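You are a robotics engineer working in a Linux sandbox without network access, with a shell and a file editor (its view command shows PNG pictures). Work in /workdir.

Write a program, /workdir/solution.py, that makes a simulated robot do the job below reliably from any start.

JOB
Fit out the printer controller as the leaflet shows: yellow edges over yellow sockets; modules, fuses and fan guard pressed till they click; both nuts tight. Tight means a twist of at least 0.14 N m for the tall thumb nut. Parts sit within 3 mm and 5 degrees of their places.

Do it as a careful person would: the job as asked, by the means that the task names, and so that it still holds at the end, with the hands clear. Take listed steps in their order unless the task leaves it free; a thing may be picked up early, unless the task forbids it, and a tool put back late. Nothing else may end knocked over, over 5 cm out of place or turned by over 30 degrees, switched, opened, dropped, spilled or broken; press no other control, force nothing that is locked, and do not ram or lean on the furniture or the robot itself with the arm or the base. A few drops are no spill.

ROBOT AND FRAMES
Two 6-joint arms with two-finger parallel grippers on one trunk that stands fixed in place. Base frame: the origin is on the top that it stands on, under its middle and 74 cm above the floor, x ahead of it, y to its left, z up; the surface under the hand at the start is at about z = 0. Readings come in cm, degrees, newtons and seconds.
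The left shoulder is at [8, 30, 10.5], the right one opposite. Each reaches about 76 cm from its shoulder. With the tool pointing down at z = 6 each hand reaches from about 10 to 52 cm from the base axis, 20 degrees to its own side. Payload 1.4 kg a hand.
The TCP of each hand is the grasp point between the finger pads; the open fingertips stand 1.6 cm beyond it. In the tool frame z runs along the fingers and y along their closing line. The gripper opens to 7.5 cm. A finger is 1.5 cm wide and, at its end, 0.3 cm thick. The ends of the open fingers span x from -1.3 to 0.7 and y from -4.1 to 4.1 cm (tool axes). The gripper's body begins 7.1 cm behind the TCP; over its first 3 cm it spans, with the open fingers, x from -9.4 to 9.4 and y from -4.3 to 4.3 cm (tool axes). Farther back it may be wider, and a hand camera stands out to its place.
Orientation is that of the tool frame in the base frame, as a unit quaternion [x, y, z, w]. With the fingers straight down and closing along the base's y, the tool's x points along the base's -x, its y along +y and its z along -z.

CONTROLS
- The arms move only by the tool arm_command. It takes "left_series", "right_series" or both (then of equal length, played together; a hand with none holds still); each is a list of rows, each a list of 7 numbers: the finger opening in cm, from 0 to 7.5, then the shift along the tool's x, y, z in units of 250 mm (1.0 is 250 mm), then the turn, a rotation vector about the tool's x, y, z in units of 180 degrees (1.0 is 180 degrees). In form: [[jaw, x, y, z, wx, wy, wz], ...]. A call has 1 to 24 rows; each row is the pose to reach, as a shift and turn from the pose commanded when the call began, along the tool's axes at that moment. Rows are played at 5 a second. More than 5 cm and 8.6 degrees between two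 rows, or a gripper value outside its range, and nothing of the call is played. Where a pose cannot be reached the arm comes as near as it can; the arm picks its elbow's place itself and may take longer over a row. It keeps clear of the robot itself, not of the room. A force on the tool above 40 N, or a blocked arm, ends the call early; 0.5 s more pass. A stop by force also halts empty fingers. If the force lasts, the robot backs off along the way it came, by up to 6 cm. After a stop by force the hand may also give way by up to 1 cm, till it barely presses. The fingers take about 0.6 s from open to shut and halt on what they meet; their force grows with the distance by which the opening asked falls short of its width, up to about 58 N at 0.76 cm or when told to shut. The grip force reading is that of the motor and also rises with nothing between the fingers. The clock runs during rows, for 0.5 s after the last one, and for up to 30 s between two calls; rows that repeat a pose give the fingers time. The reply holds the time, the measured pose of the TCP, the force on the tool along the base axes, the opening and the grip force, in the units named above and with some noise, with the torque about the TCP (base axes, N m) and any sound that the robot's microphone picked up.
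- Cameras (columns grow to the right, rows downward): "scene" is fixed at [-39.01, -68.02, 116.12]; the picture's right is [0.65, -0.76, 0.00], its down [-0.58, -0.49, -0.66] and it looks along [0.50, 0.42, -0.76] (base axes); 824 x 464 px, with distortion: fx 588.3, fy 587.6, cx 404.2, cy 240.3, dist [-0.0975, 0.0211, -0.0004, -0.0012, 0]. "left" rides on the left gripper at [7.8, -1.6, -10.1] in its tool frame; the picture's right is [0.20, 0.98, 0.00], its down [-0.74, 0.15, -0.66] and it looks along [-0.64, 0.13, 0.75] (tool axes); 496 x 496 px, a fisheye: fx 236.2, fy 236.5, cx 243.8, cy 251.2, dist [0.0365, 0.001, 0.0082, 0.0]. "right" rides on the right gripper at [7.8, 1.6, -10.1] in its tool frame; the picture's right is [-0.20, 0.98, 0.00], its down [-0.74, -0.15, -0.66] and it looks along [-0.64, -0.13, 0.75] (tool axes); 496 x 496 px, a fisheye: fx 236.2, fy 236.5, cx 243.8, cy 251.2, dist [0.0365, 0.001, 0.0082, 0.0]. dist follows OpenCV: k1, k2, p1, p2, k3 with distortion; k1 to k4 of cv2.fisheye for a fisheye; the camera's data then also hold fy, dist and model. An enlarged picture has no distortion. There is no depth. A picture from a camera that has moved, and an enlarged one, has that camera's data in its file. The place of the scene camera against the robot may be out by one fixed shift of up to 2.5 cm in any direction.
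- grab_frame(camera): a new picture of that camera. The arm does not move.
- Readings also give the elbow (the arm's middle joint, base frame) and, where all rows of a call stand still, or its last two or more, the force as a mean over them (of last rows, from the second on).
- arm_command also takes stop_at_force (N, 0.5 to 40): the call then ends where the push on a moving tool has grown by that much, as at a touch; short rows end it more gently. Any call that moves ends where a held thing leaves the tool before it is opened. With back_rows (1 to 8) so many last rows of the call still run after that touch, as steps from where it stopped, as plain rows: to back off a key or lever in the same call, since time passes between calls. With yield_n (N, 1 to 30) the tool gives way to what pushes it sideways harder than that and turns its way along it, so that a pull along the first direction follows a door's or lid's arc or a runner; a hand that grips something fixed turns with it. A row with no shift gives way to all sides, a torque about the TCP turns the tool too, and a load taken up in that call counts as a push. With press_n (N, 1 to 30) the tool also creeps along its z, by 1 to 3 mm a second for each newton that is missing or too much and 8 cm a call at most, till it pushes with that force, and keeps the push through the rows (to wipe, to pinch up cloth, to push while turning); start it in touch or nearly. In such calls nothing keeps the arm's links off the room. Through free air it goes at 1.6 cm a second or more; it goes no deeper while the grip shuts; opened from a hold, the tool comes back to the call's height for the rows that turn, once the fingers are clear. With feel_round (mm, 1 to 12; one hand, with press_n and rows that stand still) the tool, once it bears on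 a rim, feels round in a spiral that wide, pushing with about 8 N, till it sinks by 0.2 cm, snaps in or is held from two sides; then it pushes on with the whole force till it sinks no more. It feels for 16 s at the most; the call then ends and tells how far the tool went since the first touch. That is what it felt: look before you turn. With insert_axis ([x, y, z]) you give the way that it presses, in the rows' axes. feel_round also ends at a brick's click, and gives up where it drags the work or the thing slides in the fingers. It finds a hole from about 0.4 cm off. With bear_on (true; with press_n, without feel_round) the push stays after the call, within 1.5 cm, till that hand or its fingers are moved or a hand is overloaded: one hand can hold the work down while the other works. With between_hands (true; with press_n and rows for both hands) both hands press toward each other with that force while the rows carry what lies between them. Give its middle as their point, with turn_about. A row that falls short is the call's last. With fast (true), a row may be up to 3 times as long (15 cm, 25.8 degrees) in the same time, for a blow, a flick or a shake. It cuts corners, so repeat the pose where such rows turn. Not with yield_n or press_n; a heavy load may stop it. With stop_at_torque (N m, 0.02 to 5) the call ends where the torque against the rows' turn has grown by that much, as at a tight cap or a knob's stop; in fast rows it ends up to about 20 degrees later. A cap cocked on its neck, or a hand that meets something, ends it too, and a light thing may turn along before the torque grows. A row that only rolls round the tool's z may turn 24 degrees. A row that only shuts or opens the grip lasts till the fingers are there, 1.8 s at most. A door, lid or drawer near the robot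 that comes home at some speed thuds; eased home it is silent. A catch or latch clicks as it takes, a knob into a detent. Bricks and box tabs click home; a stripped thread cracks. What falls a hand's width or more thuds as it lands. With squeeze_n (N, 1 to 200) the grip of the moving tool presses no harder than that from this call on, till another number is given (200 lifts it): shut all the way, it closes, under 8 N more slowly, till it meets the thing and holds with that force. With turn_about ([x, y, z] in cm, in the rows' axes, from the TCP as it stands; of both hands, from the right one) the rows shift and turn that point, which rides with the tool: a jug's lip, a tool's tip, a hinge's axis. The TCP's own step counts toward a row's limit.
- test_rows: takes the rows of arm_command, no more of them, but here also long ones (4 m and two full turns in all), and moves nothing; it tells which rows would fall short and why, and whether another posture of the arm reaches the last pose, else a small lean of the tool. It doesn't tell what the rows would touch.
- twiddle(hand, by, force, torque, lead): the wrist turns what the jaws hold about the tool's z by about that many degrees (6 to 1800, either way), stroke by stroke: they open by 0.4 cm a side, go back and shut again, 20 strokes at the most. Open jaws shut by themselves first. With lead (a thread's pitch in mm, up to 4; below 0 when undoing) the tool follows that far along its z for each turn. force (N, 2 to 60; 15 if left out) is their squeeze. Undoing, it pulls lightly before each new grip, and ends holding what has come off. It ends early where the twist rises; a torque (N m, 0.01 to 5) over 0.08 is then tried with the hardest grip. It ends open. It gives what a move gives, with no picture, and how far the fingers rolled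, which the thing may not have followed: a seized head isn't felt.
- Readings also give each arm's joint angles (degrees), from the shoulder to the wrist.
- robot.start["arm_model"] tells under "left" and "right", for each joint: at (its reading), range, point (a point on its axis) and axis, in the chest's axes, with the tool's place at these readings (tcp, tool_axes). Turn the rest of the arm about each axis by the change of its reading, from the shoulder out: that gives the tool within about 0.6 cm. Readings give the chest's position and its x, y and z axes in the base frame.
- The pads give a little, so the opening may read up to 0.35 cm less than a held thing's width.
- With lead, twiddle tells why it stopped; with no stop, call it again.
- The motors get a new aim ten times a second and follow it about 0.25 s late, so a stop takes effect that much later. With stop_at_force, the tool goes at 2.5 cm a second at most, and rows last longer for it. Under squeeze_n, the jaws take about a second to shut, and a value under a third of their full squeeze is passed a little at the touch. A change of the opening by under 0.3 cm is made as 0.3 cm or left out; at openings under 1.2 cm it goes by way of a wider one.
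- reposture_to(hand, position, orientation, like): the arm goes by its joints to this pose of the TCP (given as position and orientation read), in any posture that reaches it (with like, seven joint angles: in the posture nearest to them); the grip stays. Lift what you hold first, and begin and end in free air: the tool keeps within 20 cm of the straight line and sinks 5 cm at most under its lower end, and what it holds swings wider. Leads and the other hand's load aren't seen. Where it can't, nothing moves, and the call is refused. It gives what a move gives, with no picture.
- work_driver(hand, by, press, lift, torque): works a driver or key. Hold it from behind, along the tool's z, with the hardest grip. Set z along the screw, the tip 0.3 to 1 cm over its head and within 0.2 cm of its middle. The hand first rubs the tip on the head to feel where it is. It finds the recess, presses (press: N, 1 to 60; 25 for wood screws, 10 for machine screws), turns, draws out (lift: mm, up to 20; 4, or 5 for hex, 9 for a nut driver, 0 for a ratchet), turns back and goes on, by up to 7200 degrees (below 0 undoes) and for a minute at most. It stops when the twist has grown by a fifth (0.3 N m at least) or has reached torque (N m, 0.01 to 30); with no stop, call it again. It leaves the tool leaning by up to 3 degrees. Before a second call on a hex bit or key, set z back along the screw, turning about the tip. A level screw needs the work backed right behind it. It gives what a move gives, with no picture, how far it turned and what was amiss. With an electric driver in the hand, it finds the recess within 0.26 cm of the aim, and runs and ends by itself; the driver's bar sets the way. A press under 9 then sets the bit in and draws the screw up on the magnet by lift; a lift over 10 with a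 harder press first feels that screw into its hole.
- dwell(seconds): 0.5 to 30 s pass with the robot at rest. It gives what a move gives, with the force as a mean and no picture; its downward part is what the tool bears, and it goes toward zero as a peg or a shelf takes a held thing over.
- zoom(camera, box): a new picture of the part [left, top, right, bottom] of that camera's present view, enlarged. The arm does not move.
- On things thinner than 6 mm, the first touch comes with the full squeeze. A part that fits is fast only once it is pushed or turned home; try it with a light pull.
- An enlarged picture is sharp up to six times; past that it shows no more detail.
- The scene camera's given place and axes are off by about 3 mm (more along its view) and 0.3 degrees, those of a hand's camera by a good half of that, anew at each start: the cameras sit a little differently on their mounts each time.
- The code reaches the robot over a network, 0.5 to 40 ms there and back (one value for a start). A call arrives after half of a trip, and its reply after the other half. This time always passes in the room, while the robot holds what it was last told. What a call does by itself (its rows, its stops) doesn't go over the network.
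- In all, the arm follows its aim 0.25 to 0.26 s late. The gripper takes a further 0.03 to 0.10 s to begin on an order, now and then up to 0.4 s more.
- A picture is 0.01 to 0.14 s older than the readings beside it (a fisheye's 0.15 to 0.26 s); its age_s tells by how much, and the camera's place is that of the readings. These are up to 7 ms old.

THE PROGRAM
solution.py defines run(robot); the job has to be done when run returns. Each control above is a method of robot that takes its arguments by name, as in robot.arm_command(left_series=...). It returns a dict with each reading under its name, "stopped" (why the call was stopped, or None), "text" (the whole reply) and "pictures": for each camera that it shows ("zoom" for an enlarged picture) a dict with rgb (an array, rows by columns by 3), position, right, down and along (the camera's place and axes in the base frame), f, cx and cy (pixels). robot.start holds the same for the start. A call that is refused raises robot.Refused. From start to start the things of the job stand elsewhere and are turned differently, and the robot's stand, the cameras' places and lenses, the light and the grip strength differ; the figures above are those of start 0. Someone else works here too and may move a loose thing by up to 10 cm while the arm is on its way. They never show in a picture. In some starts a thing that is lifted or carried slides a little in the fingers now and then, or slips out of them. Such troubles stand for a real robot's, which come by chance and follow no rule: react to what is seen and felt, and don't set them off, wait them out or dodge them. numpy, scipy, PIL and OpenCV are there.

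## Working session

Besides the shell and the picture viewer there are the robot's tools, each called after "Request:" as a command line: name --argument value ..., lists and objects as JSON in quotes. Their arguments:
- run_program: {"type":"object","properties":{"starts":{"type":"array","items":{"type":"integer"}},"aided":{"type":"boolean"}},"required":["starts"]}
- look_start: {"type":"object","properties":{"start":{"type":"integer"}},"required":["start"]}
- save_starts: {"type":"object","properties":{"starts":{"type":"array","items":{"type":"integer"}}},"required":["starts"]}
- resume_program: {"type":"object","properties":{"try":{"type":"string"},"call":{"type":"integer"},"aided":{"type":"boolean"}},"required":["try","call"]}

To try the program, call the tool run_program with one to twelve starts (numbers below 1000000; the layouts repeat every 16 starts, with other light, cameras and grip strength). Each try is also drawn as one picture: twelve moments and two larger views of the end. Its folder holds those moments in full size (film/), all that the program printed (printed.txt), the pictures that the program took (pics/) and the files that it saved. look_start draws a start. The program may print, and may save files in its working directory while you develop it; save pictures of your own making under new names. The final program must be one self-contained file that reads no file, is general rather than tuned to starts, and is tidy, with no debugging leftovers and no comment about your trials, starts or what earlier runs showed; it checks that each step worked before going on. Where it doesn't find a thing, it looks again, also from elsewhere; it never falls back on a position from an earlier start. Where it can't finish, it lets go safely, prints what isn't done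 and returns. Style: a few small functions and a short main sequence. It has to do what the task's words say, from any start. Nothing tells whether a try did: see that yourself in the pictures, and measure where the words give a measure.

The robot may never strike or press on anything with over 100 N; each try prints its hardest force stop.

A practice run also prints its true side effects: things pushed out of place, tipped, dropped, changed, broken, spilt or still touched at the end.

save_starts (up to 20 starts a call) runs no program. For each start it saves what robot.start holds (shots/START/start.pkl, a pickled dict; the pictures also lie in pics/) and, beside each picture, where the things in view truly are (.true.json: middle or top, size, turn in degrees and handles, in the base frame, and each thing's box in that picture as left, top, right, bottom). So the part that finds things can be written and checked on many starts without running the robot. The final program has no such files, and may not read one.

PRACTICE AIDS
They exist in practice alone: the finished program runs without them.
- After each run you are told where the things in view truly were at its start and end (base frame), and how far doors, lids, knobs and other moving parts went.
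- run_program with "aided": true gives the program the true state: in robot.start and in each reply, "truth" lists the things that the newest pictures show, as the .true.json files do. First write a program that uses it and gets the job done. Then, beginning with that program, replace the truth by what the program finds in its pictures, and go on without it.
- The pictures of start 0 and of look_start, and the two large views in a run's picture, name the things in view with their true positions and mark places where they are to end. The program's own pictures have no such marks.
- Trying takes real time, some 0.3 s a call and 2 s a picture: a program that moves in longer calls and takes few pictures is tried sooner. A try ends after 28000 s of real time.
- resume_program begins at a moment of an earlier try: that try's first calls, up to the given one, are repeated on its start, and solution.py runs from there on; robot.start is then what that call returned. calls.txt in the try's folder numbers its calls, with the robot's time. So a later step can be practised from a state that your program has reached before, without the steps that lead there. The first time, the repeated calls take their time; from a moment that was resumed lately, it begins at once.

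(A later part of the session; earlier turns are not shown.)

Request:
run_program --starts '[17,18,35,20,22,23,24,25,26,27,30,31]'

```text
start 17: the program ran to its end; ended at 2015 s after 1045 calls; force stops 3, the hardest at 44 N; side effects: none; picture: runs/025_start17/film.png
truly, at the start (base frame, cm): controller lid middle [50.4, -56.6, 3.1], turned 171.0 degrees; cooling fan middle [21.4, -65.6, 0.5], turned 165.0 degrees; axis driver middle [12.4, -6.9, 0.7], turned 79.0 degrees; axis driver middle [39.8, 10.9, 1.3], turned 49.0 degrees; axis driver middle [43.9, -27.3, 0.7], turned 65.0 degrees; feed driver middle [19.2, -0.2, 0.7], turned 127.0 degrees; heater relay middle [46.7, -9.2, 0.8], turned 61.0 degrees; heater relay middle [17.7, -16.5, 0.8], turned 76.0 degrees; radio module middle [27.1, 1.1, 1.0], turned 142.0 degrees; red fuse middle [25.5, 21.2, 0.2], turned -43.0 degrees; green fuse middle [45.1, -15.6, 0.2], turned -100.0 degrees; fan guard middle [30.9, -60.6, 0.4], turned -90.0 degrees; tall thumb nut middle [10.3, -52.6, 1.0], turned -158.0 degrees; tall thumb nut middle [30.3, -46.8, 1.0], turned -166.0 degrees; leaflet middle [60.2, -24.9, 13.3], turned -90.0 degrees; filament carton middle [63.0, 40.0, 10.3], turned -87.0 degrees
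truly, at the end (base frame, cm): controller lid middle [34.1, -20.0, 4.7], turned -90.0 degrees; cooling fan middle [21.4, -65.6, 0.5], turned 165.0 degrees; axis driver middle [36.6, -18.2, 2.7], turned -90.0 degrees; fan guard middle [30.9, -60.6, 0.4], turned -90.0 degrees; tall thumb nut middle [34.0, -29.2, 4.2], turned -148.0 degrees; tall thumb nut middle [34.0, -10.8, 4.1], turned -105.0 degrees; filament carton middle [63.0, 40.0, 10.3], turned -87.0 degrees; leaflet middle [60.2, -24.9, 13.3], turned -90.0 degrees; parts pad middle [34.0, 7.0, 0.3], turned -90.0 degrees; fuse holder middle [46.0, 7.0, 0.6], turned -90.0 degrees
Stopped, as a nut doesn't come tight. Not fitted: thumb nut, fan, fan guard
025_start17 t 2015 real 3862 calls 1045

start 18: the program ran to its end; ended at 1004 s after 510 calls; force stops 0; side effects: none; picture: runs/025_start18/film.png
truly, at the start (base frame, cm): controller lid middle [44.7, -26.9, 3.1], turned -94.0 degrees; cooling fan middle [40.7, -42.7, 0.5], turned -88.0 degrees; axis driver middle [14.5, 14.1, 0.7], turned 120.0 degrees; axis driver middle [12.4, 7.9, 0.7], turned 48.0 degrees; axis driver middle [41.0, 5.5, 1.1], turned 81.0 degrees; feed driver middle [58.3, 18.8, 0.7], turned 23.0 degrees; heater relay middle [49.4, 2.8, 0.8], turned 42.0 degrees; heater relay middle [20.6, 7.1, 0.8], turned -133.0 degrees; radio module middle [25.9, -8.3, 0.9], turned -11.0 degrees; red fuse middle [56.8, 35.5, 0.2], turned 100.0 degrees; green fuse middle [23.2, 14.0, 0.2], turned 76.0 degrees; fan guard middle [22.1, -24.4, 0.4], turned -118.0 degrees; tall thumb nut middle [19.2, -17.2, 1.0], turned 109.0 degrees; tall thumb nut middle [13.4, -18.8, 1.0], turned -7.0 degrees; parts pad middle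 [34.0, 27.0, 0.3], turned -90.0 degrees; fuse holder middle [46.0, 27.0, 0.6], turned -90.0 degrees
truly, at the end (base frame, cm): controller lid middle [44.7, -26.9, 3.1], turned -94.0 degrees; cooling fan middle [40.7, -42.7, 0.5], turned -88.0 degrees; axis driver middle [36.6, -1.8, 2.7], turned -90.0 degrees; axis driver middle [36.6, 1.8, 2.7], turned -90.0 degrees; axis driver middle [36.6, 5.4, 2.7], turned -90.0 degrees; feed driver middle [58.3, 18.8, 0.7], turned 23.0 degrees; heater relay middle [49.4, 2.8, 0.8], turned 42.0 degrees; heater relay middle [20.6, 7.1, 0.8], turned -133.0 degrees; radio module middle [25.9, -8.3, 0.9], turned -11.0 degrees; red fuse middle [56.8, 35.5, 0.2], turned 100.0 degrees; green fuse middle [23.2, 14.0, 0.2], turned 76.0 degrees; fan guard middle [22.1, -24.4, 0.4], turned -118.0 degrees; tall thumb nut middle [19.2, -17.2, 1.0], turned 109.0 degrees; tall thumb nut middle [13.4, -18.8, 1.0], turned -7.0 degrees; parts pad middle [34.0, 27.0, 0.3], turned -90.0 degrees; fuse holder middle [46.0, 27.0, 0.6], turned -90.0 degrees
Stopped, as a part lies out of reach. Not fitted: feed driver, relay, relay, radio, green fuse, red fuse, lid, thumb nut, thumb nut, fan, fan guard
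025_start18 t 1004 real 2147 calls 510

start 35: the program ran to its end; ended at 2136 s after 1144 calls; force stops 3, the hardest at 41 N; side effects: none; picture: runs/025_start35/film.png
truly, at the start (base frame, cm): controller lid middle [52.3, -39.3, 3.1], turned -137.0 degrees; cooling fan middle [33.9, -41.5, 0.5], turned 67.0 degrees; axis driver middle [34.5, 15.4, 0.7], turned -131.0 degrees; axis driver middle [48.0, 14.1, 0.7], turned 150.0 degrees; axis driver middle [44.9, 8.7, 0.7], turned 122.0 degrees; feed driver middle [24.8, 12.3, 0.7], turned -61.0 degrees; heater relay middle [52.4, 28.6, 0.8], turned -97.0 degrees; heater relay middle [50.1, -9.4, 0.8], turned 73.0 degrees; radio module middle [18.6, 17.6, 0.8], turned 93.0 degrees; red fuse middle [29.4, 42.1, 0.2], turned 89.0 degrees; green fuse middle [20.0, 6.1, 0.2], turned -142.0 degrees; fan guard middle [24.9, -23.6, 0.4], turned 13.0 degrees; tall thumb nut middle [17.7, -14.9, 1.0], turned -27.0 degrees; tall thumb nut middle [20.2, -34.5, 1.0], turned 115.0 degrees; parts pad middle [34.0, 27.0, 0.3], turned -90.0 degrees; fuse holder middle [46.0, 27.0, 0.6], turned -90.0 degrees
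truly, at the end (base frame, cm): controller lid middle [34.0, 0.0, 4.7], turned -90.0 degrees; cooling fan middle [34.0, -0.1, 6.6], turned 90.0 degrees; axis driver middle [36.6, 5.4, 2.7], turned -90.0 degrees; axis driver middle [36.6, 1.8, 2.7], turned -90.0 degrees; heater relay middle [31.6, 5.4, 2.7], turned -90.0 degrees; red fuse middle [33.0, -5.6, 2.4], turned 90.0 degrees; fan guard middle [34.0, 0.0, 7.5], turned -90.0 degrees; tall thumb nut middle [34.0, 9.2, 4.1], turned -61.0 degrees; tall thumb nut middle [34.0, -9.2, 4.1], turned -147.0 degrees; parts pad middle [34.0, 27.0, 0.3], turned -90.0 degrees; fuse holder middle [46.0, 27.0, 0.6], turned -90.0 degrees; filament carton middle [63.0, 60.0, 10.3], turned -87.0 degrees
025_start35 t 2136 real 3962 calls 1144

start 20: the program ran to its end; ended at 3398 s after 1751 calls; force stops 1, the hardest at 41 N; side effects: none; picture: runs/025_start20/film.png
truly, at the start (base frame, cm): controller lid middle [44.6, -26.8, 3.1], turned 1.0 degrees; cooling fan middle [29.2, -20.0, 0.5], turned 80.0 degrees; axis driver middle [33.2, 37.2, 1.3], turned 160.0 degrees; axis driver middle [12.4, 14.8, 0.7], turned -132.0 degrees; axis driver middle [20.7, 24.3, 0.7], turned 156.0 degrees; feed driver middle [16.2, 37.3, 0.7], turned -122.0 degrees; heater relay middle [33.1, 15.6, 0.8], turned 152.0 degrees; heater relay middle [41.4, 5.3, 1.2], turned 25.0 degrees; radio module middle [19.2, 18.4, 0.8], turned 87.0 degrees; red fuse middle [46.4, 7.1, 0.2], turned 68.0 degrees; green fuse middle [44.9, 11.9, 0.2], turned -127.0 degrees; fan guard middle [33.0, -37.2, 0.4], turned -49.0 degrees; tall thumb nut middle [10.6, -8.5, 1.0], turned 170.0 degrees; tall thumb nut middle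 [13.1, -2.5, 1.0], turned 143.0 degrees; parts pad middle [34.7, 30.5, 0.3], turned -93.0 degrees; fuse holder middle [46.0, 27.0, 0.6], turned -90.0 degrees
truly, at the end (base frame, cm): controller lid middle [34.0, 0.0, 4.7], turned 90.0 degrees; cooling fan middle [34.0, -0.1, 6.6], turned -180.0 degrees; radio module middle [31.6, -1.9, 2.2], turned -90.0 degrees; fan guard middle [34.0, 0.0, 7.5], turned 90.0 degrees; tall thumb nut middle [34.0, 9.2, 4.1], turned -96.0 degrees; tall thumb nut middle [34.0, -9.2, 4.1], turned 35.0 degrees; parts pad middle [34.7, 30.5, 0.3], turned -93.0 degrees; fuse holder middle [46.0, 27.0, 0.6], turned -90.0 degrees; filament carton middle [63.0, 60.0, 10.3], turned -87.0 degrees
025_start20 t 3398 real 6161 calls 1751

start 22: the program ran to its end; ended at 894 s after 467 calls; force stops 0; side effects: none; picture: runs/025_start22/film.png
truly, at the start (base frame, cm): controller lid middle [48.5, -14.4, 3.1], turned 165.0 degrees; cooling fan middle [16.0, 16.6, 0.5], turned -115.0 degrees; axis driver middle [28.6, 53.0, 1.3], turned -125.0 degrees; axis driver middle [11.5, 50.5, 0.7], turned 167.0 degrees; axis driver middle [35.4, 37.7, 0.7], turned -117.0 degrees; feed driver middle [33.7, 32.9, 0.9], turned 76.0 degrees; heater relay middle [59.4, 56.2, 0.8], turned 61.0 degrees; heater relay middle [45.7, 25.7, 0.8], turned -18.0 degrees; radio module middle [28.5, 31.7, 0.9], turned 66.0 degrees; red fuse middle [19.5, 59.7, 0.2], turned -19.0 degrees; green fuse middle [39.8, 51.4, 0.8], turned 59.0 degrees; fan guard middle [11.3, 6.9, 0.4], turned -165.0 degrees; tall thumb nut middle [20.8, 2.1, 1.0], turned -144.0 degrees; tall thumb nut middle [26.6, 2.0, 1.0], turned 156.0 degrees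; fuse holder middle [46.0, 47.0, 0.6], turned -90.0 degrees; leaflet middle [63.2, 30.1, 13.3], turned -84.0 degrees
truly, at the end (base frame, cm): controller lid middle [48.5, -14.4, 3.1], turned 165.0 degrees; cooling fan middle [16.0, 16.6, 0.5], turned -115.0 degrees; axis driver middle [36.6, 21.8, 2.7], turned -90.0 degrees; axis driver middle [36.6, 25.4, 2.7], turned -90.0 degrees; axis driver middle [36.6, 18.2, 2.7], turned -91.0 degrees; feed driver middle [36.6, 14.6, 2.7], turned -90.0 degrees; heater relay middle [59.4, 56.2, 0.8], turned 61.0 degrees; heater relay middle [31.6, 25.4, 2.8], turned -90.0 degrees; radio module middle [28.5, 31.7, 0.9], turned 66.0 degrees; red fuse middle [19.5, 59.7, 0.2], turned -19.0 degrees; green fuse middle [39.8, 51.4, 0.8], turned 59.0 degrees; fan guard middle [11.3, 6.9, 0.4], turned -165.0 degrees; tall thumb nut middle [20.8, 2.1, 1.0], turned -144.0 degrees; tall thumb nut middle [26.6, 2.0, 1.0], turned 156.0 degrees; parts pad middle [34.4, 51.9, 0.3], turned -91.0 degrees; fuse holder middle [46.0, 47.0, 0.6], turned -90.0 degrees
Stopped, as a part lies out of reach. Not fitted: relay, radio, green fuse, red fuse, lid, thumb nut, thumb nut, fan, fan guard
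025_start22 t 894 real 2011 calls 467

start 23: the program ran to its end; ended at 2175 s after 1176 calls; force stops 2, the hardest at 40 N; side effects: none; picture: runs/025_start23/film.png
truly, at the start (base frame, cm): controller lid middle [35.9, -30.4, 3.1], turned 158.0 degrees; cooling fan middle [30.2, -11.6, 0.5], turned 13.0 degrees; axis driver middle [25.3, 17.0, 0.9], turned -180.0 degrees; axis driver middle [26.4, 31.8, 1.0], turned 170.0 degrees; axis driver middle [49.1, 46.4, 0.7], turned 175.0 degrees; feed driver middle [28.8, -5.7, 0.7], turned 85.0 degrees; heater relay middle [23.8, 21.9, 0.8], turned -49.0 degrees; heater relay middle [20.8, 13.9, 0.8], turned -138.0 degrees; radio module middle [56.3, 37.2, 0.8], turned -81.0 degrees; red fuse middle [44.7, 20.5, 0.2], turned 90.0 degrees; green fuse middle [17.1, 18.4, 0.2], turned 91.0 degrees; fan guard middle [13.7, -9.2, 0.4], turned -128.0 degrees; tall thumb nut middle [40.9, -15.5, 1.0], turned -140.0 degrees; tall thumb nut middle [23.7, -3.4, 1.0], turned -43.0 degrees; fuse holder middle [46.0, 37.0, 0.6], turned -90.0 degrees; parts pad middle [34.5, 39.9, 0.3], turned -90.0 degrees
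truly, at the end (base frame, cm): controller lid middle [34.1, 9.9, 4.7], turned -90.0 degrees; cooling fan middle [30.2, -11.6, 0.5], turned 13.0 degrees; axis driver middle [36.6, 11.8, 2.7], turned -90.0 degrees; fan guard middle [13.7, -9.2, 0.4], turned -128.0 degrees; tall thumb nut middle [34.0, 19.2, 4.1], turned -59.0 degrees; tall thumb nut middle [34.0, 0.8, 4.3], turned -130.0 degrees; parts pad middle [34.5, 39.9, 0.3], turned -90.0 degrees; fuse holder middle [46.0, 37.0, 0.6], turned -90.0 degrees
Stopped, as a nut doesn't come tight. Not fitted: thumb nut, fan, fan guard
025_start23 t 2175 real 4086 calls 1176

start 24: the program ran to its end; ended at 2649 s after 1363 calls; force stops 1, the hardest at 49 N; side effects: none; picture: runs/025_start24/film.png
truly, at the start (base frame, cm): controller lid middle [48.8, -24.0, 3.1], turned -55.0 degrees; cooling fan middle [14.8, -22.6, 0.5], turned -179.0 degrees; axis driver middle [32.3, 46.6, 1.0], turned 65.0 degrees; axis driver middle [46.8, 5.9, 0.7], turned -27.0 degrees; axis driver middle [47.9, 15.2, 0.7], turned 86.0 degrees; feed driver middle [24.6, -1.2, 0.7], turned -118.0 degrees; heater relay middle [52.5, 40.9, 0.8], turned -48.0 degrees; heater relay middle [19.4, 16.3, 0.8], turned 54.0 degrees; radio module middle [46.5, 27.0, 0.8], turned -21.0 degrees; red fuse middle [16.0, 50.1, 0.2], turned 106.0 degrees; green fuse middle [41.8, 35.7, 0.8], turned 104.0 degrees; fan guard middle [16.4, -12.3, 0.4], turned 143.0 degrees; tall thumb nut middle [28.5, -19.9, 1.0], turned -43.0 degrees; tall thumb nut middle [10.5, 4.5, 1.0], turned -97.0 degrees; parts pad middle [35.3, 35.7, 0.3], turned -87.0 degrees; fuse holder middle [46.0, 37.0, 0.6], turned -90.0 degrees
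truly, at the end (base frame, cm): controller lid middle [33.9, 9.9, 4.7], turned 90.0 degrees; cooling fan middle [14.8, -22.6, 0.5], turned -179.0 degrees; axis driver middle [36.6, 8.2, 2.7], turned -90.0 degrees; fan guard middle [16.4, -12.3, 0.4], turned 143.0 degrees; tall thumb nut middle [34.0, 19.2, 4.1], turned -61.0 degrees; tall thumb nut middle [10.5, 4.5, 1.0], turned -97.0 degrees; parts pad middle [35.3, 35.7, 0.3], turned -87.0 degrees; fuse holder middle [47.0, 37.6, 0.6], turned -89.0 degrees
Stopped, as a part is out of sight. Not fitted: thumb nut, fan, fan guard
025_start24 t 2650 real 4514 calls 1363

start 25: the program ran to its end; ended at 2049 s after 1064 calls; force stops 0; side effects: none; picture: runs/025_start25/film.png
truly, at the start (base frame, cm): controller lid middle [51.2, -28.8, 3.1], turned -93.0 degrees; cooling fan middle [38.1, -33.3, 0.5], turned 70.0 degrees; axis driver middle [47.1, -5.3, 0.7], turned -18.0 degrees; axis driver middle [16.7, 13.7, 0.7], turned 84.0 degrees; axis driver middle [20.0, 28.1, 0.7], turned -50.0 degrees; feed driver middle [36.8, 16.0, 0.9], turned -90.0 degrees; heater relay middle [26.5, 28.9, 1.0], turned -160.0 degrees; heater relay middle [19.4, -0.5, 0.8], turned 97.0 degrees; radio module middle [57.3, 33.2, 0.8], turned 152.0 degrees; red fuse middle [35.2, 22.5, 0.8], turned -130.0 degrees; green fuse middle [46.0, 22.1, 0.5], turned -177.0 degrees; fan guard middle [12.2, -42.8, 0.4], turned -153.0 degrees; tall thumb nut middle [25.8, -21.3, 1.0], turned -141.0 degrees; tall thumb nut middle [45.0, -43.6, 1.0], turned -40.0 degrees; parts pad middle [34.0, 27.0, 0.3], turned -90.0 degrees; fuse holder middle [48.8, 22.8, 0.6], turned -86.0 degrees
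truly, at the end (base frame, cm): controller lid middle [34.0, 0.0, 4.7], turned -90.0 degrees; cooling fan middle [34.0, -0.1, 6.6], turned 180.0 degrees; fan guard middle [34.0, 0.0, 7.5], turned 90.0 degrees; tall thumb nut middle [34.0, 9.2, 4.1], turned 70.0 degrees; tall thumb nut middle [34.0, -9.2, 4.1], turned -145.0 degrees; parts pad middle [34.0, 27.0, 0.3], turned -90.0 degrees; fuse holder middle [48.5, 22.7, 0.6], turned -86.0 degrees; filament carton middle [63.0, 60.0, 10.3], turned -87.0 degrees
025_start25 t 2049 real 3847 calls 1064

start 26: the program ran to its end; ended at 1264 s after 716 calls; force stops 0; side effects: none; picture: runs/025_start26/film.png
truly, at the start (base frame, cm): controller lid middle [44.0, -18.0, 3.1], turned -90.0 degrees; cooling fan middle [10.9, -13.3, 0.5], turned -64.0 degrees; axis driver middle [36.3, 25.0, 0.7], turned -169.0 degrees; axis driver middle [20.1, 19.8, 0.7], turned 21.0 degrees; axis driver middle [29.6, 50.3, 0.7], turned -121.0 degrees; feed driver middle [47.7, 12.5, 0.7], turned -93.0 degrees; heater relay middle [43.0, 19.9, 1.0], turned 20.0 degrees; heater relay middle [48.4, 25.8, 0.8], turned -72.0 degrees; radio module middle [19.6, 41.1, 0.8], turned -8.0 degrees; red fuse middle [59.8, 26.7, 0.2], turned -27.0 degrees; green fuse middle [56.3, 39.9, 0.2], turned 76.0 degrees; fan guard middle [26.5, -17.0, 0.4], turned 14.0 degrees; tall thumb nut middle [26.8, -25.9, 1.0], turned -112.0 degrees; tall thumb nut middle [21.4, -10.1, 1.0], turned 16.0 degrees; parts pad middle [34.0, 37.0, 0.3], turned -90.0 degrees; fuse holder middle [46.0, 37.0, 0.6], turned -90.0 degrees
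truly, at the end (base frame, cm): controller lid middle [44.0, -18.0, 3.1], turned -90.0 degrees; cooling fan middle [10.9, -13.3, 0.5], turned -64.0 degrees; axis driver middle [36.6, 11.8, 2.7], turned -90.0 degrees; axis driver middle [36.6, 15.4, 2.7], turned -90.0 degrees; axis driver middle [36.6, 8.2, 2.7], turned -90.0 degrees; feed driver middle [36.6, 4.6, 2.7], turned -90.0 degrees; heater relay middle [31.6, 15.4, 2.7], turned -91.0 degrees; heater relay middle [31.6, 11.8, 2.6], turned -89.0 degrees; radio module middle [31.7, 8.1, 2.2], turned -90.0 degrees; red fuse middle [59.8, 26.7, 0.2], turned -27.0 degrees; green fuse middle [30.4, 4.4, 2.4], turned 90.0 degrees; fan guard middle [26.5, -17.0, 0.4], turned 14.0 degrees; tall thumb nut middle [26.8, -25.9, 1.0], turned -112.0 degrees; parts pad middle [34.0, 37.0, 0.3], turned -90.0 degrees; fuse holder middle [46.0, 37.0, 0.6], turned -90.0 degrees
Stopped, as a part lies out of reach. Not fitted: red fuse, lid, thumb nut, thumb nut, fan, fan guard
025_start26 t 1264 real 2710 calls 716

start 27: the program ran to its end; ended at 1777 s after 933 calls; force stops 0; side effects: none; picture: runs/025_start27/film.png
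truly, at the start (base frame, cm): controller lid middle [46.7, -30.5, 3.1], turned 71.0 degrees; cooling fan middle [33.2, -31.1, 0.5], turned -20.0 degrees; axis driver middle [41.2, 15.1, 1.1], turned -156.0 degrees; axis driver middle [45.5, 24.9, 0.7], turned -142.0 degrees; axis driver middle [28.3, 49.4, 1.1], turned 85.0 degrees; feed driver middle [27.4, 33.7, 1.3], turned -47.0 degrees; heater relay middle [36.7, 22.1, 1.2], turned 90.0 degrees; heater relay middle [32.1, 21.5, 1.2], turned 172.0 degrees; radio module middle [25.4, 7.5, 0.9], turned 45.0 degrees; red fuse middle [46.0, 19.8, 0.2], turned 97.0 degrees; green fuse middle [22.8, 44.4, 0.8], turned 31.0 degrees; fan guard middle [45.2, -7.4, 0.4], turned 68.0 degrees; tall thumb nut middle [32.4, -17.9, 1.0], turned -167.0 degrees; tall thumb nut middle [22.3, -4.7, 1.0], turned 134.0 degrees; fuse holder middle [46.0, 37.0, 0.6], turned -90.0 degrees; parts pad middle [25.4, 39.2, 0.3], turned -60.0 degrees
truly, at the end (base frame, cm): controller lid middle [46.7, -30.5, 3.1], turned 71.0 degrees; cooling fan middle [33.2, -31.1, 0.5], turned -20.0 degrees; axis driver middle [36.6, 15.4, 2.7], turned -90.0 degrees; axis driver middle [36.6, 11.8, 2.7], turned -90.0 degrees; axis driver middle [36.6, 8.2, 2.7], turned -90.0 degrees; feed driver middle [36.6, 4.6, 2.7], turned -90.0 degrees; heater relay middle [31.6, 11.8, 2.6], turned -89.0 degrees; heater relay middle [31.6, 15.4, 2.7], turned -91.0 degrees; radio module middle [31.7, 8.1, 2.2], turned -90.0 degrees; red fuse middle [20.3, 7.7, 0.2], turned -4.0 degrees; green fuse middle [30.4, 4.4, 2.4], turned 90.0 degrees; fan guard middle [45.2, -7.4, 0.4], turned 68.0 degrees; tall thumb nut middle [22.3, -4.7, 1.0], turned 134.0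 degrees; parts pad middle [25.4, 39.2, 0.3], turned -60.0 degrees; fuse holder middle [46.0, 37.0, 0.6], turned -90.0 degrees
Stopped, as the fingers didn't meet a part. Not fitted: red fuse, lid, thumb nut, thumb nut, fan, fan guard
025_start27 t 1777 real 3537 calls 933

start 30: the program ran to its end; ended at 778 s after 387 calls; force stops 0; side effects: none; picture: runs/025_start30/film.png
truly, at the start (base frame, cm): controller lid middle [48.0, -58.5, 3.1], turned -17.0 degrees; cooling fan middle [12.8, -62.6, 0.5], turned -134.0 degrees; axis driver middle [20.8, -12.4, 0.7], turned 16.0 degrees; axis driver middle [16.6, 10.6, 0.7], turned -149.0 degrees; axis driver middle [35.7, 16.1, 1.3], turned -103.0 degrees; feed driver middle [29.1, -35.3, 0.7], turned 176.0 degrees; heater relay middle [39.1, 24.4, 0.8], turned 103.0 degrees; heater relay middle [41.9, -16.5, 1.2], turned -5.0 degrees; radio module middle [51.8, 23.6, 0.8], turned -58.0 degrees; red fuse middle [54.6, 12.5, 0.2], turned -105.0 degrees; green fuse middle [35.2, 21.4, 0.2], turned -21.0 degrees; fan guard middle [39.8, -40.6, 0.4], turned -57.0 degrees; tall thumb nut middle [18.1, -53.1, 1.0], turned -38.0 degrees; tall thumb nut middle [27.5, -43.8, 1.0], turned -115.0 degrees; filament carton middle [63.0, 40.0, 10.3], turned -87.0 degrees; fuse holder middle [46.0, 7.0, 0.6], turned -90.0 degrees
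truly, at the end (base frame, cm): controller lid middle [48.0, -58.5, 3.1], turned -17.0 degrees; cooling fan middle [12.8, -62.6, 0.5], turned -134.0 degrees; axis driver middle [36.6, -18.2, 2.7], turned -90.0 degrees; axis driver middle [30.2, 12.0, 1.3], turned 177.0 degrees; axis driver middle [36.6, -14.6, 2.7], turned -90.0 degrees; feed driver middle [15.1, 2.3, 0.7], turned -137.0 degrees; heater relay middle [39.1, 24.4, 0.8], turned 103.0 degrees; heater relay middle [41.9, -16.5, 1.2], turned -5.0 degrees; radio module middle [51.8, 23.6, 0.8], turned -58.0 degrees; red fuse middle [54.6, 12.5, 0.2], turned -105.0 degrees; green fuse middle [35.2, 21.4, 0.2], turned -21.0 degrees; fan guard middle [39.8, -40.6, 0.4], turned -57.0 degrees; tall thumb nut middle [18.1, -53.1, 1.0], turned -38.0 degrees; tall thumb nut middle [27.5, -43.8, 1.0], turned -115.0 degrees; filament carton middle [63.0, 40.0, 10.3], turned -87.0 degrees; parts pad middle [32.0, 6.1, 0.3], turned -86.0 degrees
Stopped, as a part is out of sight. Not fitted: axis driver, feed driver, relay, relay, radio, green fuse, red fuse, lid, thumb nut, thumb nut, fan, fan guard
025_start30 t 778 real 1740 calls 387

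start 31: the program ran to its end; ended at 2105 s after 1075 calls; force stops 0; side effects: board bench stock tipped; board bench stock was pushed out of place; picture: runs/025_start31/film.png
truly, at the start (base frame, cm): controller lid middle [39.0, -41.3, 3.1], turned -91.0 degrees; cooling fan middle [21.7, -37.3, 0.5], turned -56.0 degrees; axis driver middle [22.0, 29.7, 1.3], turned -106.0 degrees; axis driver middle [38.9, -5.7, 0.7], turned -5.0 degrees; axis driver middle [7.7, -0.7, 0.7], turned -62.0 degrees; feed driver middle [28.3, -22.9, 0.9], turned -132.0 degrees; heater relay middle [34.1, 0.5, 1.2], turned 100.0 degrees; radio module middle [36.4, 8.5, 0.8], turned 126.0 degrees; red fuse middle [60.5, 13.9, 0.2], turned 106.0 degrees; green fuse middle [45.9, 24.3, 0.2], turned 156.0 degrees; fan guard middle [25.1, -48.9, 0.4], turned 116.0 degrees; tall thumb nut middle [13.9, -25.2, 1.0], turned -153.0 degrees; tall thumb nut middle [14.1, -55.8, 1.0], turned 6.0 degrees; fuse holder middle [41.0, 17.0, 0.6], turned -90.0 degrees; parts pad middle [29.1, 21.6, 0.3], turned -85.0 degrees; leaflet middle [57.4, -19.5, 13.3], turned -92.0 degrees
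truly, at the end (base frame, cm): controller lid middle [29.0, -10.1, 4.7], turned -90.0 degrees; cooling fan middle [21.7, -37.3, 0.5], turned -56.0 degrees; fan guard middle [25.1, -48.9, 0.4], turned 116.0 degrees; tall thumb nut middle [13.9, -25.2, 1.0], turned -153.0 degrees; tall thumb nut middle [29.0, -0.8, 4.1], turned -96.0 degrees; parts pad middle [29.1, 21.6, 0.3], turned -85.0 degrees; fuse holder middle [41.0, 17.0, 0.6], turned -90.0 degrees; filament carton middle [56.4, 35.1, 3.5], turned 105.0 degrees; leaflet middle [57.4, -19.5, 13.3], turned -92.0 degrees
Stopped, as a part lies out of reach. Not fitted: thumb nut, fan, fan guard
025_start31 t 2105 real 3929 calls 1075
```

```bash
cd /workdir; ls; ls runs 2>/dev/null | tail -30; cat dev/sm; cat dev/lg; wc -l src/*
```

```text
dev
pics
runs
shots
solution.py
src
start0
015_start3
015_start4
015_start5
016_start4
017_start4
018_start0
018_start3
018_start4
018_start5
019_start3
020_start0
020_start3
020_start4
020_start5
021_start0
022_start0
023_start0
024_start0
025_start17
025_start18
025_start20
025_start22
025_start23
025_start24
025_start25
025_start26
025_start27
025_start30
025_start31
025_start35
#!/usr/bin/env python
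"""sm RUN... : one line per run of steps and setbacks"""
import sys,re,glob
for run in [r.split('/')[-1] for a in sys.argv[1:] for r in sorted(glob.glob('/workdir/runs/'+a+'*'))]:
    out=[];last=None;stack=[]
    for l in open('/workdir/runs/%s/log.txt'%run):
        m=re.match(r'\s*(\d+)\s+[\d.]+ ( *)(.*)',l)
        if not m: continue
        c,t=m[1],m[3].strip()
        if t.startswith('STEP'): out.append('| S%s@%s'%(t.split()[1],c))
        elif t.startswith('SETBACK') and (c,t)!=last: last=(c,t); out.append('%s:%s;'%(c,re.sub(r"\b(a|the|part|is|has|of|be|to|it|its)\b ?",'',t[8:])[:26].strip()))
        elif re.match('lay_down|chart_anew|REFUSED|Traceback',t): out.append('%s:%s'%(c,t[:5]))
        elif 'heard:' in t and not re.search('heard: (snap|click)$',t): out.append('%s:%s'%(c,t.split('heard:')[1][:12]))
    print(run,' '.join(out)[:int(__import__('os').environ.get('W',1100))])
#!/usr/bin/env python
"""lg RUN from to [level 0..3 | regex to keep] [width]"""
import sys,re
run,a,b=sys.argv[1],int(sys.argv[2]),int(sys.argv[3]); lv=sys.argv[4] if len(sys.argv)>4 else '1'; w=int(sys.argv[5]) if len(sys.argv)>5 else 130
keep={'0':r'STEP|SETBACK|REFUSED|stopped|Error|^\d+ (lay_down|chart_anew|note_)|heard: (?!snap)'}
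keep['1']=keep['0']+r'|miss|= identify|^\d+ (inspect|hand_over|screw)|heard|feel|torque'
keep['2']=r'^\d+ (?!= (find|inspect|close_in|pick_up|fetch|hand_over)|find|close_in|pick_up|look_in|identify|park|~|fetch|carry)'
keep['3']=r'^\d+ (?!= (find|inspect|pick_up|fetch|hand_over)|find|close_in|pick_up|identify|park|fetch|carry)'
last=''
for l in open('/workdir/runs/%s/log.txt'%run):
    m=re.match(r'\s*(\d+)\s+[\d.]+\s+(.*)',l)
    if not m or not a<=int(m[1])<=b: continue
    l=m[1]+' '+m[2]
    for x,y in ((r' +',' '),(r'\b0\.(\d)',r'.\1'),(r' x\([^)]*\)',''),(r' cpu [\d.]+',''),('; the commanded pose is now.*',''),(' share ',' '),(r'\. arm ',''),(r' n \d+>','>'),(' jaw ',' j'),(' gap ',' g'),(' grip ',' f'),(r"['{}:]",''),('axis driver','drv'),('thumb nut','nut'),(r'\[ ','['),(r' \]',']'),(' views ',' v')): l=re.sub(x,y,l)
    if lv in '01': l=re.sub(' held .*| z\\(.*','',l)
    if re.search(keep.get(lv,lv).replace('heard:','heard'),l) and l!=last: print(l[:w].rstrip()); last=l
    89 src/a_geometry.py
   132 src/b_solids.py
    91 src/c_models.py
   257 src/d_vision.py
    59 src/e_kinds.py
    47 src/f_chain.py
   255 src/g_arm.py
   120 src/h_chart.py
   121 src/i_bench.py
   143 src/j_survey.py
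   109 src/k_finding.py
   164 src/l_grasps.py
   180 src/m_handling.py
   195 src/n_fitting.py
    51 src/o_main.py
  2013 total
```

```bash
cd /workdir; W=170 dev/sm 025 | head -250
```

```text
025_start17 25:chart | S0@49 | S1@98 | S2@169 | S3@223 | S4@278 | S5@341 377:arm can't make move; 379:lay_d 391:lies otherwise than seemed; 393:lies otherwise than seemed; | S6@433 4
025_start18 28:chart | S0@50 | S1@120 135:lay_d | S2@190 202:lies otherwise than seemed; 204:lies otherwise than seemed; | S3@305 309:lies out reach; 312:lies out reach; 315:lies out
025_start20 32:chart | S0@53 59:out sight; 61:out sight; 71:lies otherwise than seemed; 73:lies otherwise than seemed; 131: snap | stop | S1@138 152:lay_d | S2@243 275:chart 332:out 
025_start22 29:chart | S0@57 73:lay_d | S1@149 163:lay_d | S2@221 248:lay_d | S3@292 | S4@342 358:lay_d | S5@431 439:lies out reach; 442:lies out reach; 445:lies out reach; 448:lies 
025_start23 29:chart | S0@56 83:lay_d | S1@176 | S2@228 245:lay_d 256:lies otherwise than seemed; 258:lies otherwise than seemed; | S3@322 | S4@381 408:lay_d 498:doesn't go in; | S5@
025_start24 25:chart | S0@47 | S1@113 | S2@216 | S3@279 | S4@342 372:lay_d | S5@438 457:lay_d 492:lay_d | S6@563 591: snap | stop | S7@598 613: thud | stop 613:slipped out; 633:chart
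025_start25 28:chart | S0@52 | S1@103 118:lay_d 166: snap | stop | S2@173 | S3@238 253:arm can't make move; | S4@304 352: snap | stop | S5@359 | S6@413 429:arm can't make move; 431:l
025_start26 29:chart | S0@50 67:arm can't make move; | S1@104 | S2@166 | S3@223 | S4@282 391:hasn't stayed in place; 406: pop | S5@433 | S6@516 | S7@573 593:no clear way; 600:no clea
025_start27 25:chart | S0@50 | S1@106 | S2@180 209:chart 261:chart | S3@339 | S4@393 526:doesn't go in; | S5@610 | S6@675 704: snap | stop | S7@711 759: snap | stop | S8@766 791:fing
025_start30 24:chart | S0@50 56:out sight; 58:out sight; | S1@132 | S2@224 239:slipped out; 283:lay_d 307:out sight; 309:out sight; 317:out sight; 319:out sight; 325:out sight; 327:o
025_start31 35:chart | S0@61 | S1@119 123:lies out reach; 127:lies out reach; 131:lies out reach; 146:lay_d | S2@220 | S3@273 | S4@345 | S5@402 | S6@464 479:lay_d 517: snap | stop | 
025_start35 28:chart | S0@52 | S1@140 | S2@243 | S3@298 | S4@361 | S5@420 | S6@477 492:lay_d 529: snap | stop | S7@536 | S8@592 639: snap | stop | S9@646 | S10@694 | S11@855 869:lay_
```

```bash
cd /workdir; W=1100 dev/sm 025
```

```text
025_start17 25:chart | S0@49 | S1@98 | S2@169 | S3@223 | S4@278 | S5@341 377:arm can't make move; 379:lay_d 391:lies otherwise than seemed; 393:lies otherwise than seemed; | S6@433 457:out sight; 494: snap | stop | S7@501 518:lay_d 567: snap | stop | S8@574 | S9@629 | S10@668 682:lay_d | S11@847 859:out sight; 861:out sight; 876:lay_d 1020:stopped in row 4 (right ha; 1028:stopped in row 4 (right ha; 1037:stopped in row 4 (right ha;
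025_start18 28:chart | S0@50 | S1@120 135:lay_d | S2@190 202:lies otherwise than seemed; 204:lies otherwise than seemed; | S3@305 309:lies out reach; 312:lies out reach; 315:lies out reach; 347:chart 401:chart 432:lies out reach; 435:lies out reach; 438:lies out reach; 441:lies out reach; 444:lies out reach; 447:lies out reach; 480:chart 507:lies out reach;
025_start20 32:chart | S0@53 59:out sight; 61:out sight; 71:lies otherwise than seemed; 73:lies otherwise than seemed; 131: snap | stop | S1@138 152:lay_d | S2@243 275:chart 332:out sight; 334:out sight; 356:slipped out; 389:chart 427:slipped out; | S3@513 | S4@564 | S5@667 699:fingers didn't meet; 750: snap | stop | S6@757 773:lay_d 805: snap | stop | S7@812 | S8@898 925:fingers didn't meet; 939:fingers didn't meet; 953:fingers didn't meet; 962:arm can't make move; 964:arm can't make move; 978:fingers didn't meet; 998: thud | stop 998:stopped in row 4 (left han; 1020:lay_d 1039:lay_d 1100: snap | stop 1107:hasn't stayed in place; 1115:lies otherwise than seemed; 1116:lies otherwise than seemed; 1125:lies otherwise than seemed; 1127:lies otherwise than seemed; 1138: pop 1155: snap | stop | S9@1162 | S10@1195 | S11@1358 1370:nowhere look from; 1373:lies out reach; 1388:chart 1447: thud | stop 1447:slipped out; 1467:lay_d | S12@1647 1661:slipped out; | S13@1704 1742: snap | stop
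025_start22 29:chart | S0@57 73:lay_d | S1@149 163:lay_d | S2@221 248:lay_d | S3@292 | S4@342 358:lay_d | S5@431 439:lies out reach; 442:lies out reach; 445:lies out reach; 448:lies out reach; 451:lies out reach; 454:lies out reach; 457:lies out reach; 460:lies out reach; 463:lies out reach; 466:lies out reach;
025_start23 29:chart | S0@56 83:lay_d | S1@176 | S2@228 245:lay_d 256:lies otherwise than seemed; 258:lies otherwise than seemed; | S3@322 | S4@381 408:lay_d 498:doesn't go in; | S5@527 537:out sight; 539:out sight; | S6@603 618:lay_d 619:slipped out; 652: snap | stop | S7@659 674:slipped out; | S8@733 746:fingers didn't meet; 770:fingers didn't meet; 816: snap | stop | S9@823 | S10@857 | S11@1014 1150:stopped in row 5 (right ha; 1158:stopped in row 4 (right ha;
025_start24 25:chart | S0@47 | S1@113 | S2@216 | S3@279 | S4@342 372:lay_d | S5@438 457:lay_d 492:lay_d | S6@563 591: snap | stop | S7@598 613: thud | stop 613:slipped out; 633:chart 684:chart 778: snap | stop | S8@785 789:chart 890: snap | stop | S9@897 | S10@938 944:out sight; 946:out sight; 951:out sight; 953:out sight; 958:out sight; 960:out sight; 968:stopped in row 3 (left han; 970:stopped in row 3 (left han; 978:out sight; 980:out sight; 985:out sight; 987:out sight; 994:out sight; 996:out sight; 1001:out sight; 1003:out sight; 1008:out sight; 1010:out sight; | S11@1178 1195:chart 1221:out sight; 1223:out sight; 1230:out sight; 1232:out sight; 1246:chart 1278:out sight; 1280:out sight; 1287:out sight; 1289:out sight; 1294:out sight; 1296:out sight; 1306:chart 1331:out sight; 1333:out sight; 1338:out sight; 1340:out sight; 1345:out sight; 1347:out sight; 1352:out sight; 1354:out sight; 1359:out sight; 1361:out sight;
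025_start25 28:chart | S0@52 | S1@103 118:lay_d 166: snap | stop | S2@173 | S3@238 253:arm can't make move; | S4@304 352: snap | stop | S5@359 | S6@413 429:arm can't make move; 431:lay_d 463: snap | stop | S7@470 | S8@535 | S9@597 | S10@630 | S11@788 802:lay_d | S12@974 | S13@1013 1025:fingers didn't meet;
025_start26 29:chart | S0@50 67:arm can't make move; | S1@104 | S2@166 | S3@223 | S4@282 391:hasn't stayed in place; 406: pop | S5@433 | S6@516 | S7@573 593:no clear way; 600:no clear way; 677: snap | stop | S8@684 688:lies out reach; 691:lies out reach; 694:lies out reach; 697:lies out reach; 700:lies out reach; 703:lies out reach; 706:lies out reach; 709:lies out reach; 712:lies out reach; 715:lies out reach;
025_start27 25:chart | S0@50 | S1@106 | S2@180 209:chart 261:chart | S3@339 | S4@393 526:doesn't go in; | S5@610 | S6@675 704: snap | stop | S7@711 759: snap | stop | S8@766 791:fingers didn't meet; 805:fingers didn't meet; 819:fingers didn't meet; 835:fingers didn't meet; 849:fingers didn't meet; 863:fingers didn't meet; 879:fingers didn't meet; 895:fingers didn't meet; 911:fingers didn't meet; 925:fingers didn't meet; 926:lay_d
025_start30 24:chart | S0@50 56:out sight; 58:out sight; | S1@132 | S2@224 239:slipped out; 283:lay_d 307:out sight; 309:out sight; 317:out sight; 319:out sight; 325:out sight; 327:out sight; 333:out sight; 335:out sight; 341:out sight; 343:out sight; 351:out sight; 353:out sight; 359:out sight; 361:out sight; 368:out sight; 370:out sight; 377:out sight; 379:out sight; 380:lay_d
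025_start31 35:chart | S0@61 | S1@119 123:lies out reach; 127:lies out reach; 131:lies out reach; 146:lay_d | S2@220 | S3@273 | S4@345 | S5@402 | S6@464 479:lay_d 517: snap | stop | S7@524 | S8@587 600:fingers didn't meet; 611:arm can't make move; 640: snap | stop | S9@647 | S10@774 | S11@930 934:lies out reach; 937:lies out reach; 954:chart 978:lies out reach; 981:lies out reach; 984:lies out reach; 987:lies out reach; 990:lies out reach; 996:lies out reach; 1023:out sight; 1025:out sight; 1043:nowhere look from; 1049:chart 1074:lies out reach;
025_start35 28:chart | S0@52 | S1@140 | S2@243 | S3@298 | S4@361 | S5@420 | S6@477 492:lay_d 529: snap | stop | S7@536 | S8@592 639: snap | stop | S9@646 | S10@694 | S11@855 869:lay_d 890:no clear way; 939:stopped in row 5 (right ha; 947:stopped in row 4 (right ha; | S12@1069 | S13@1107
```

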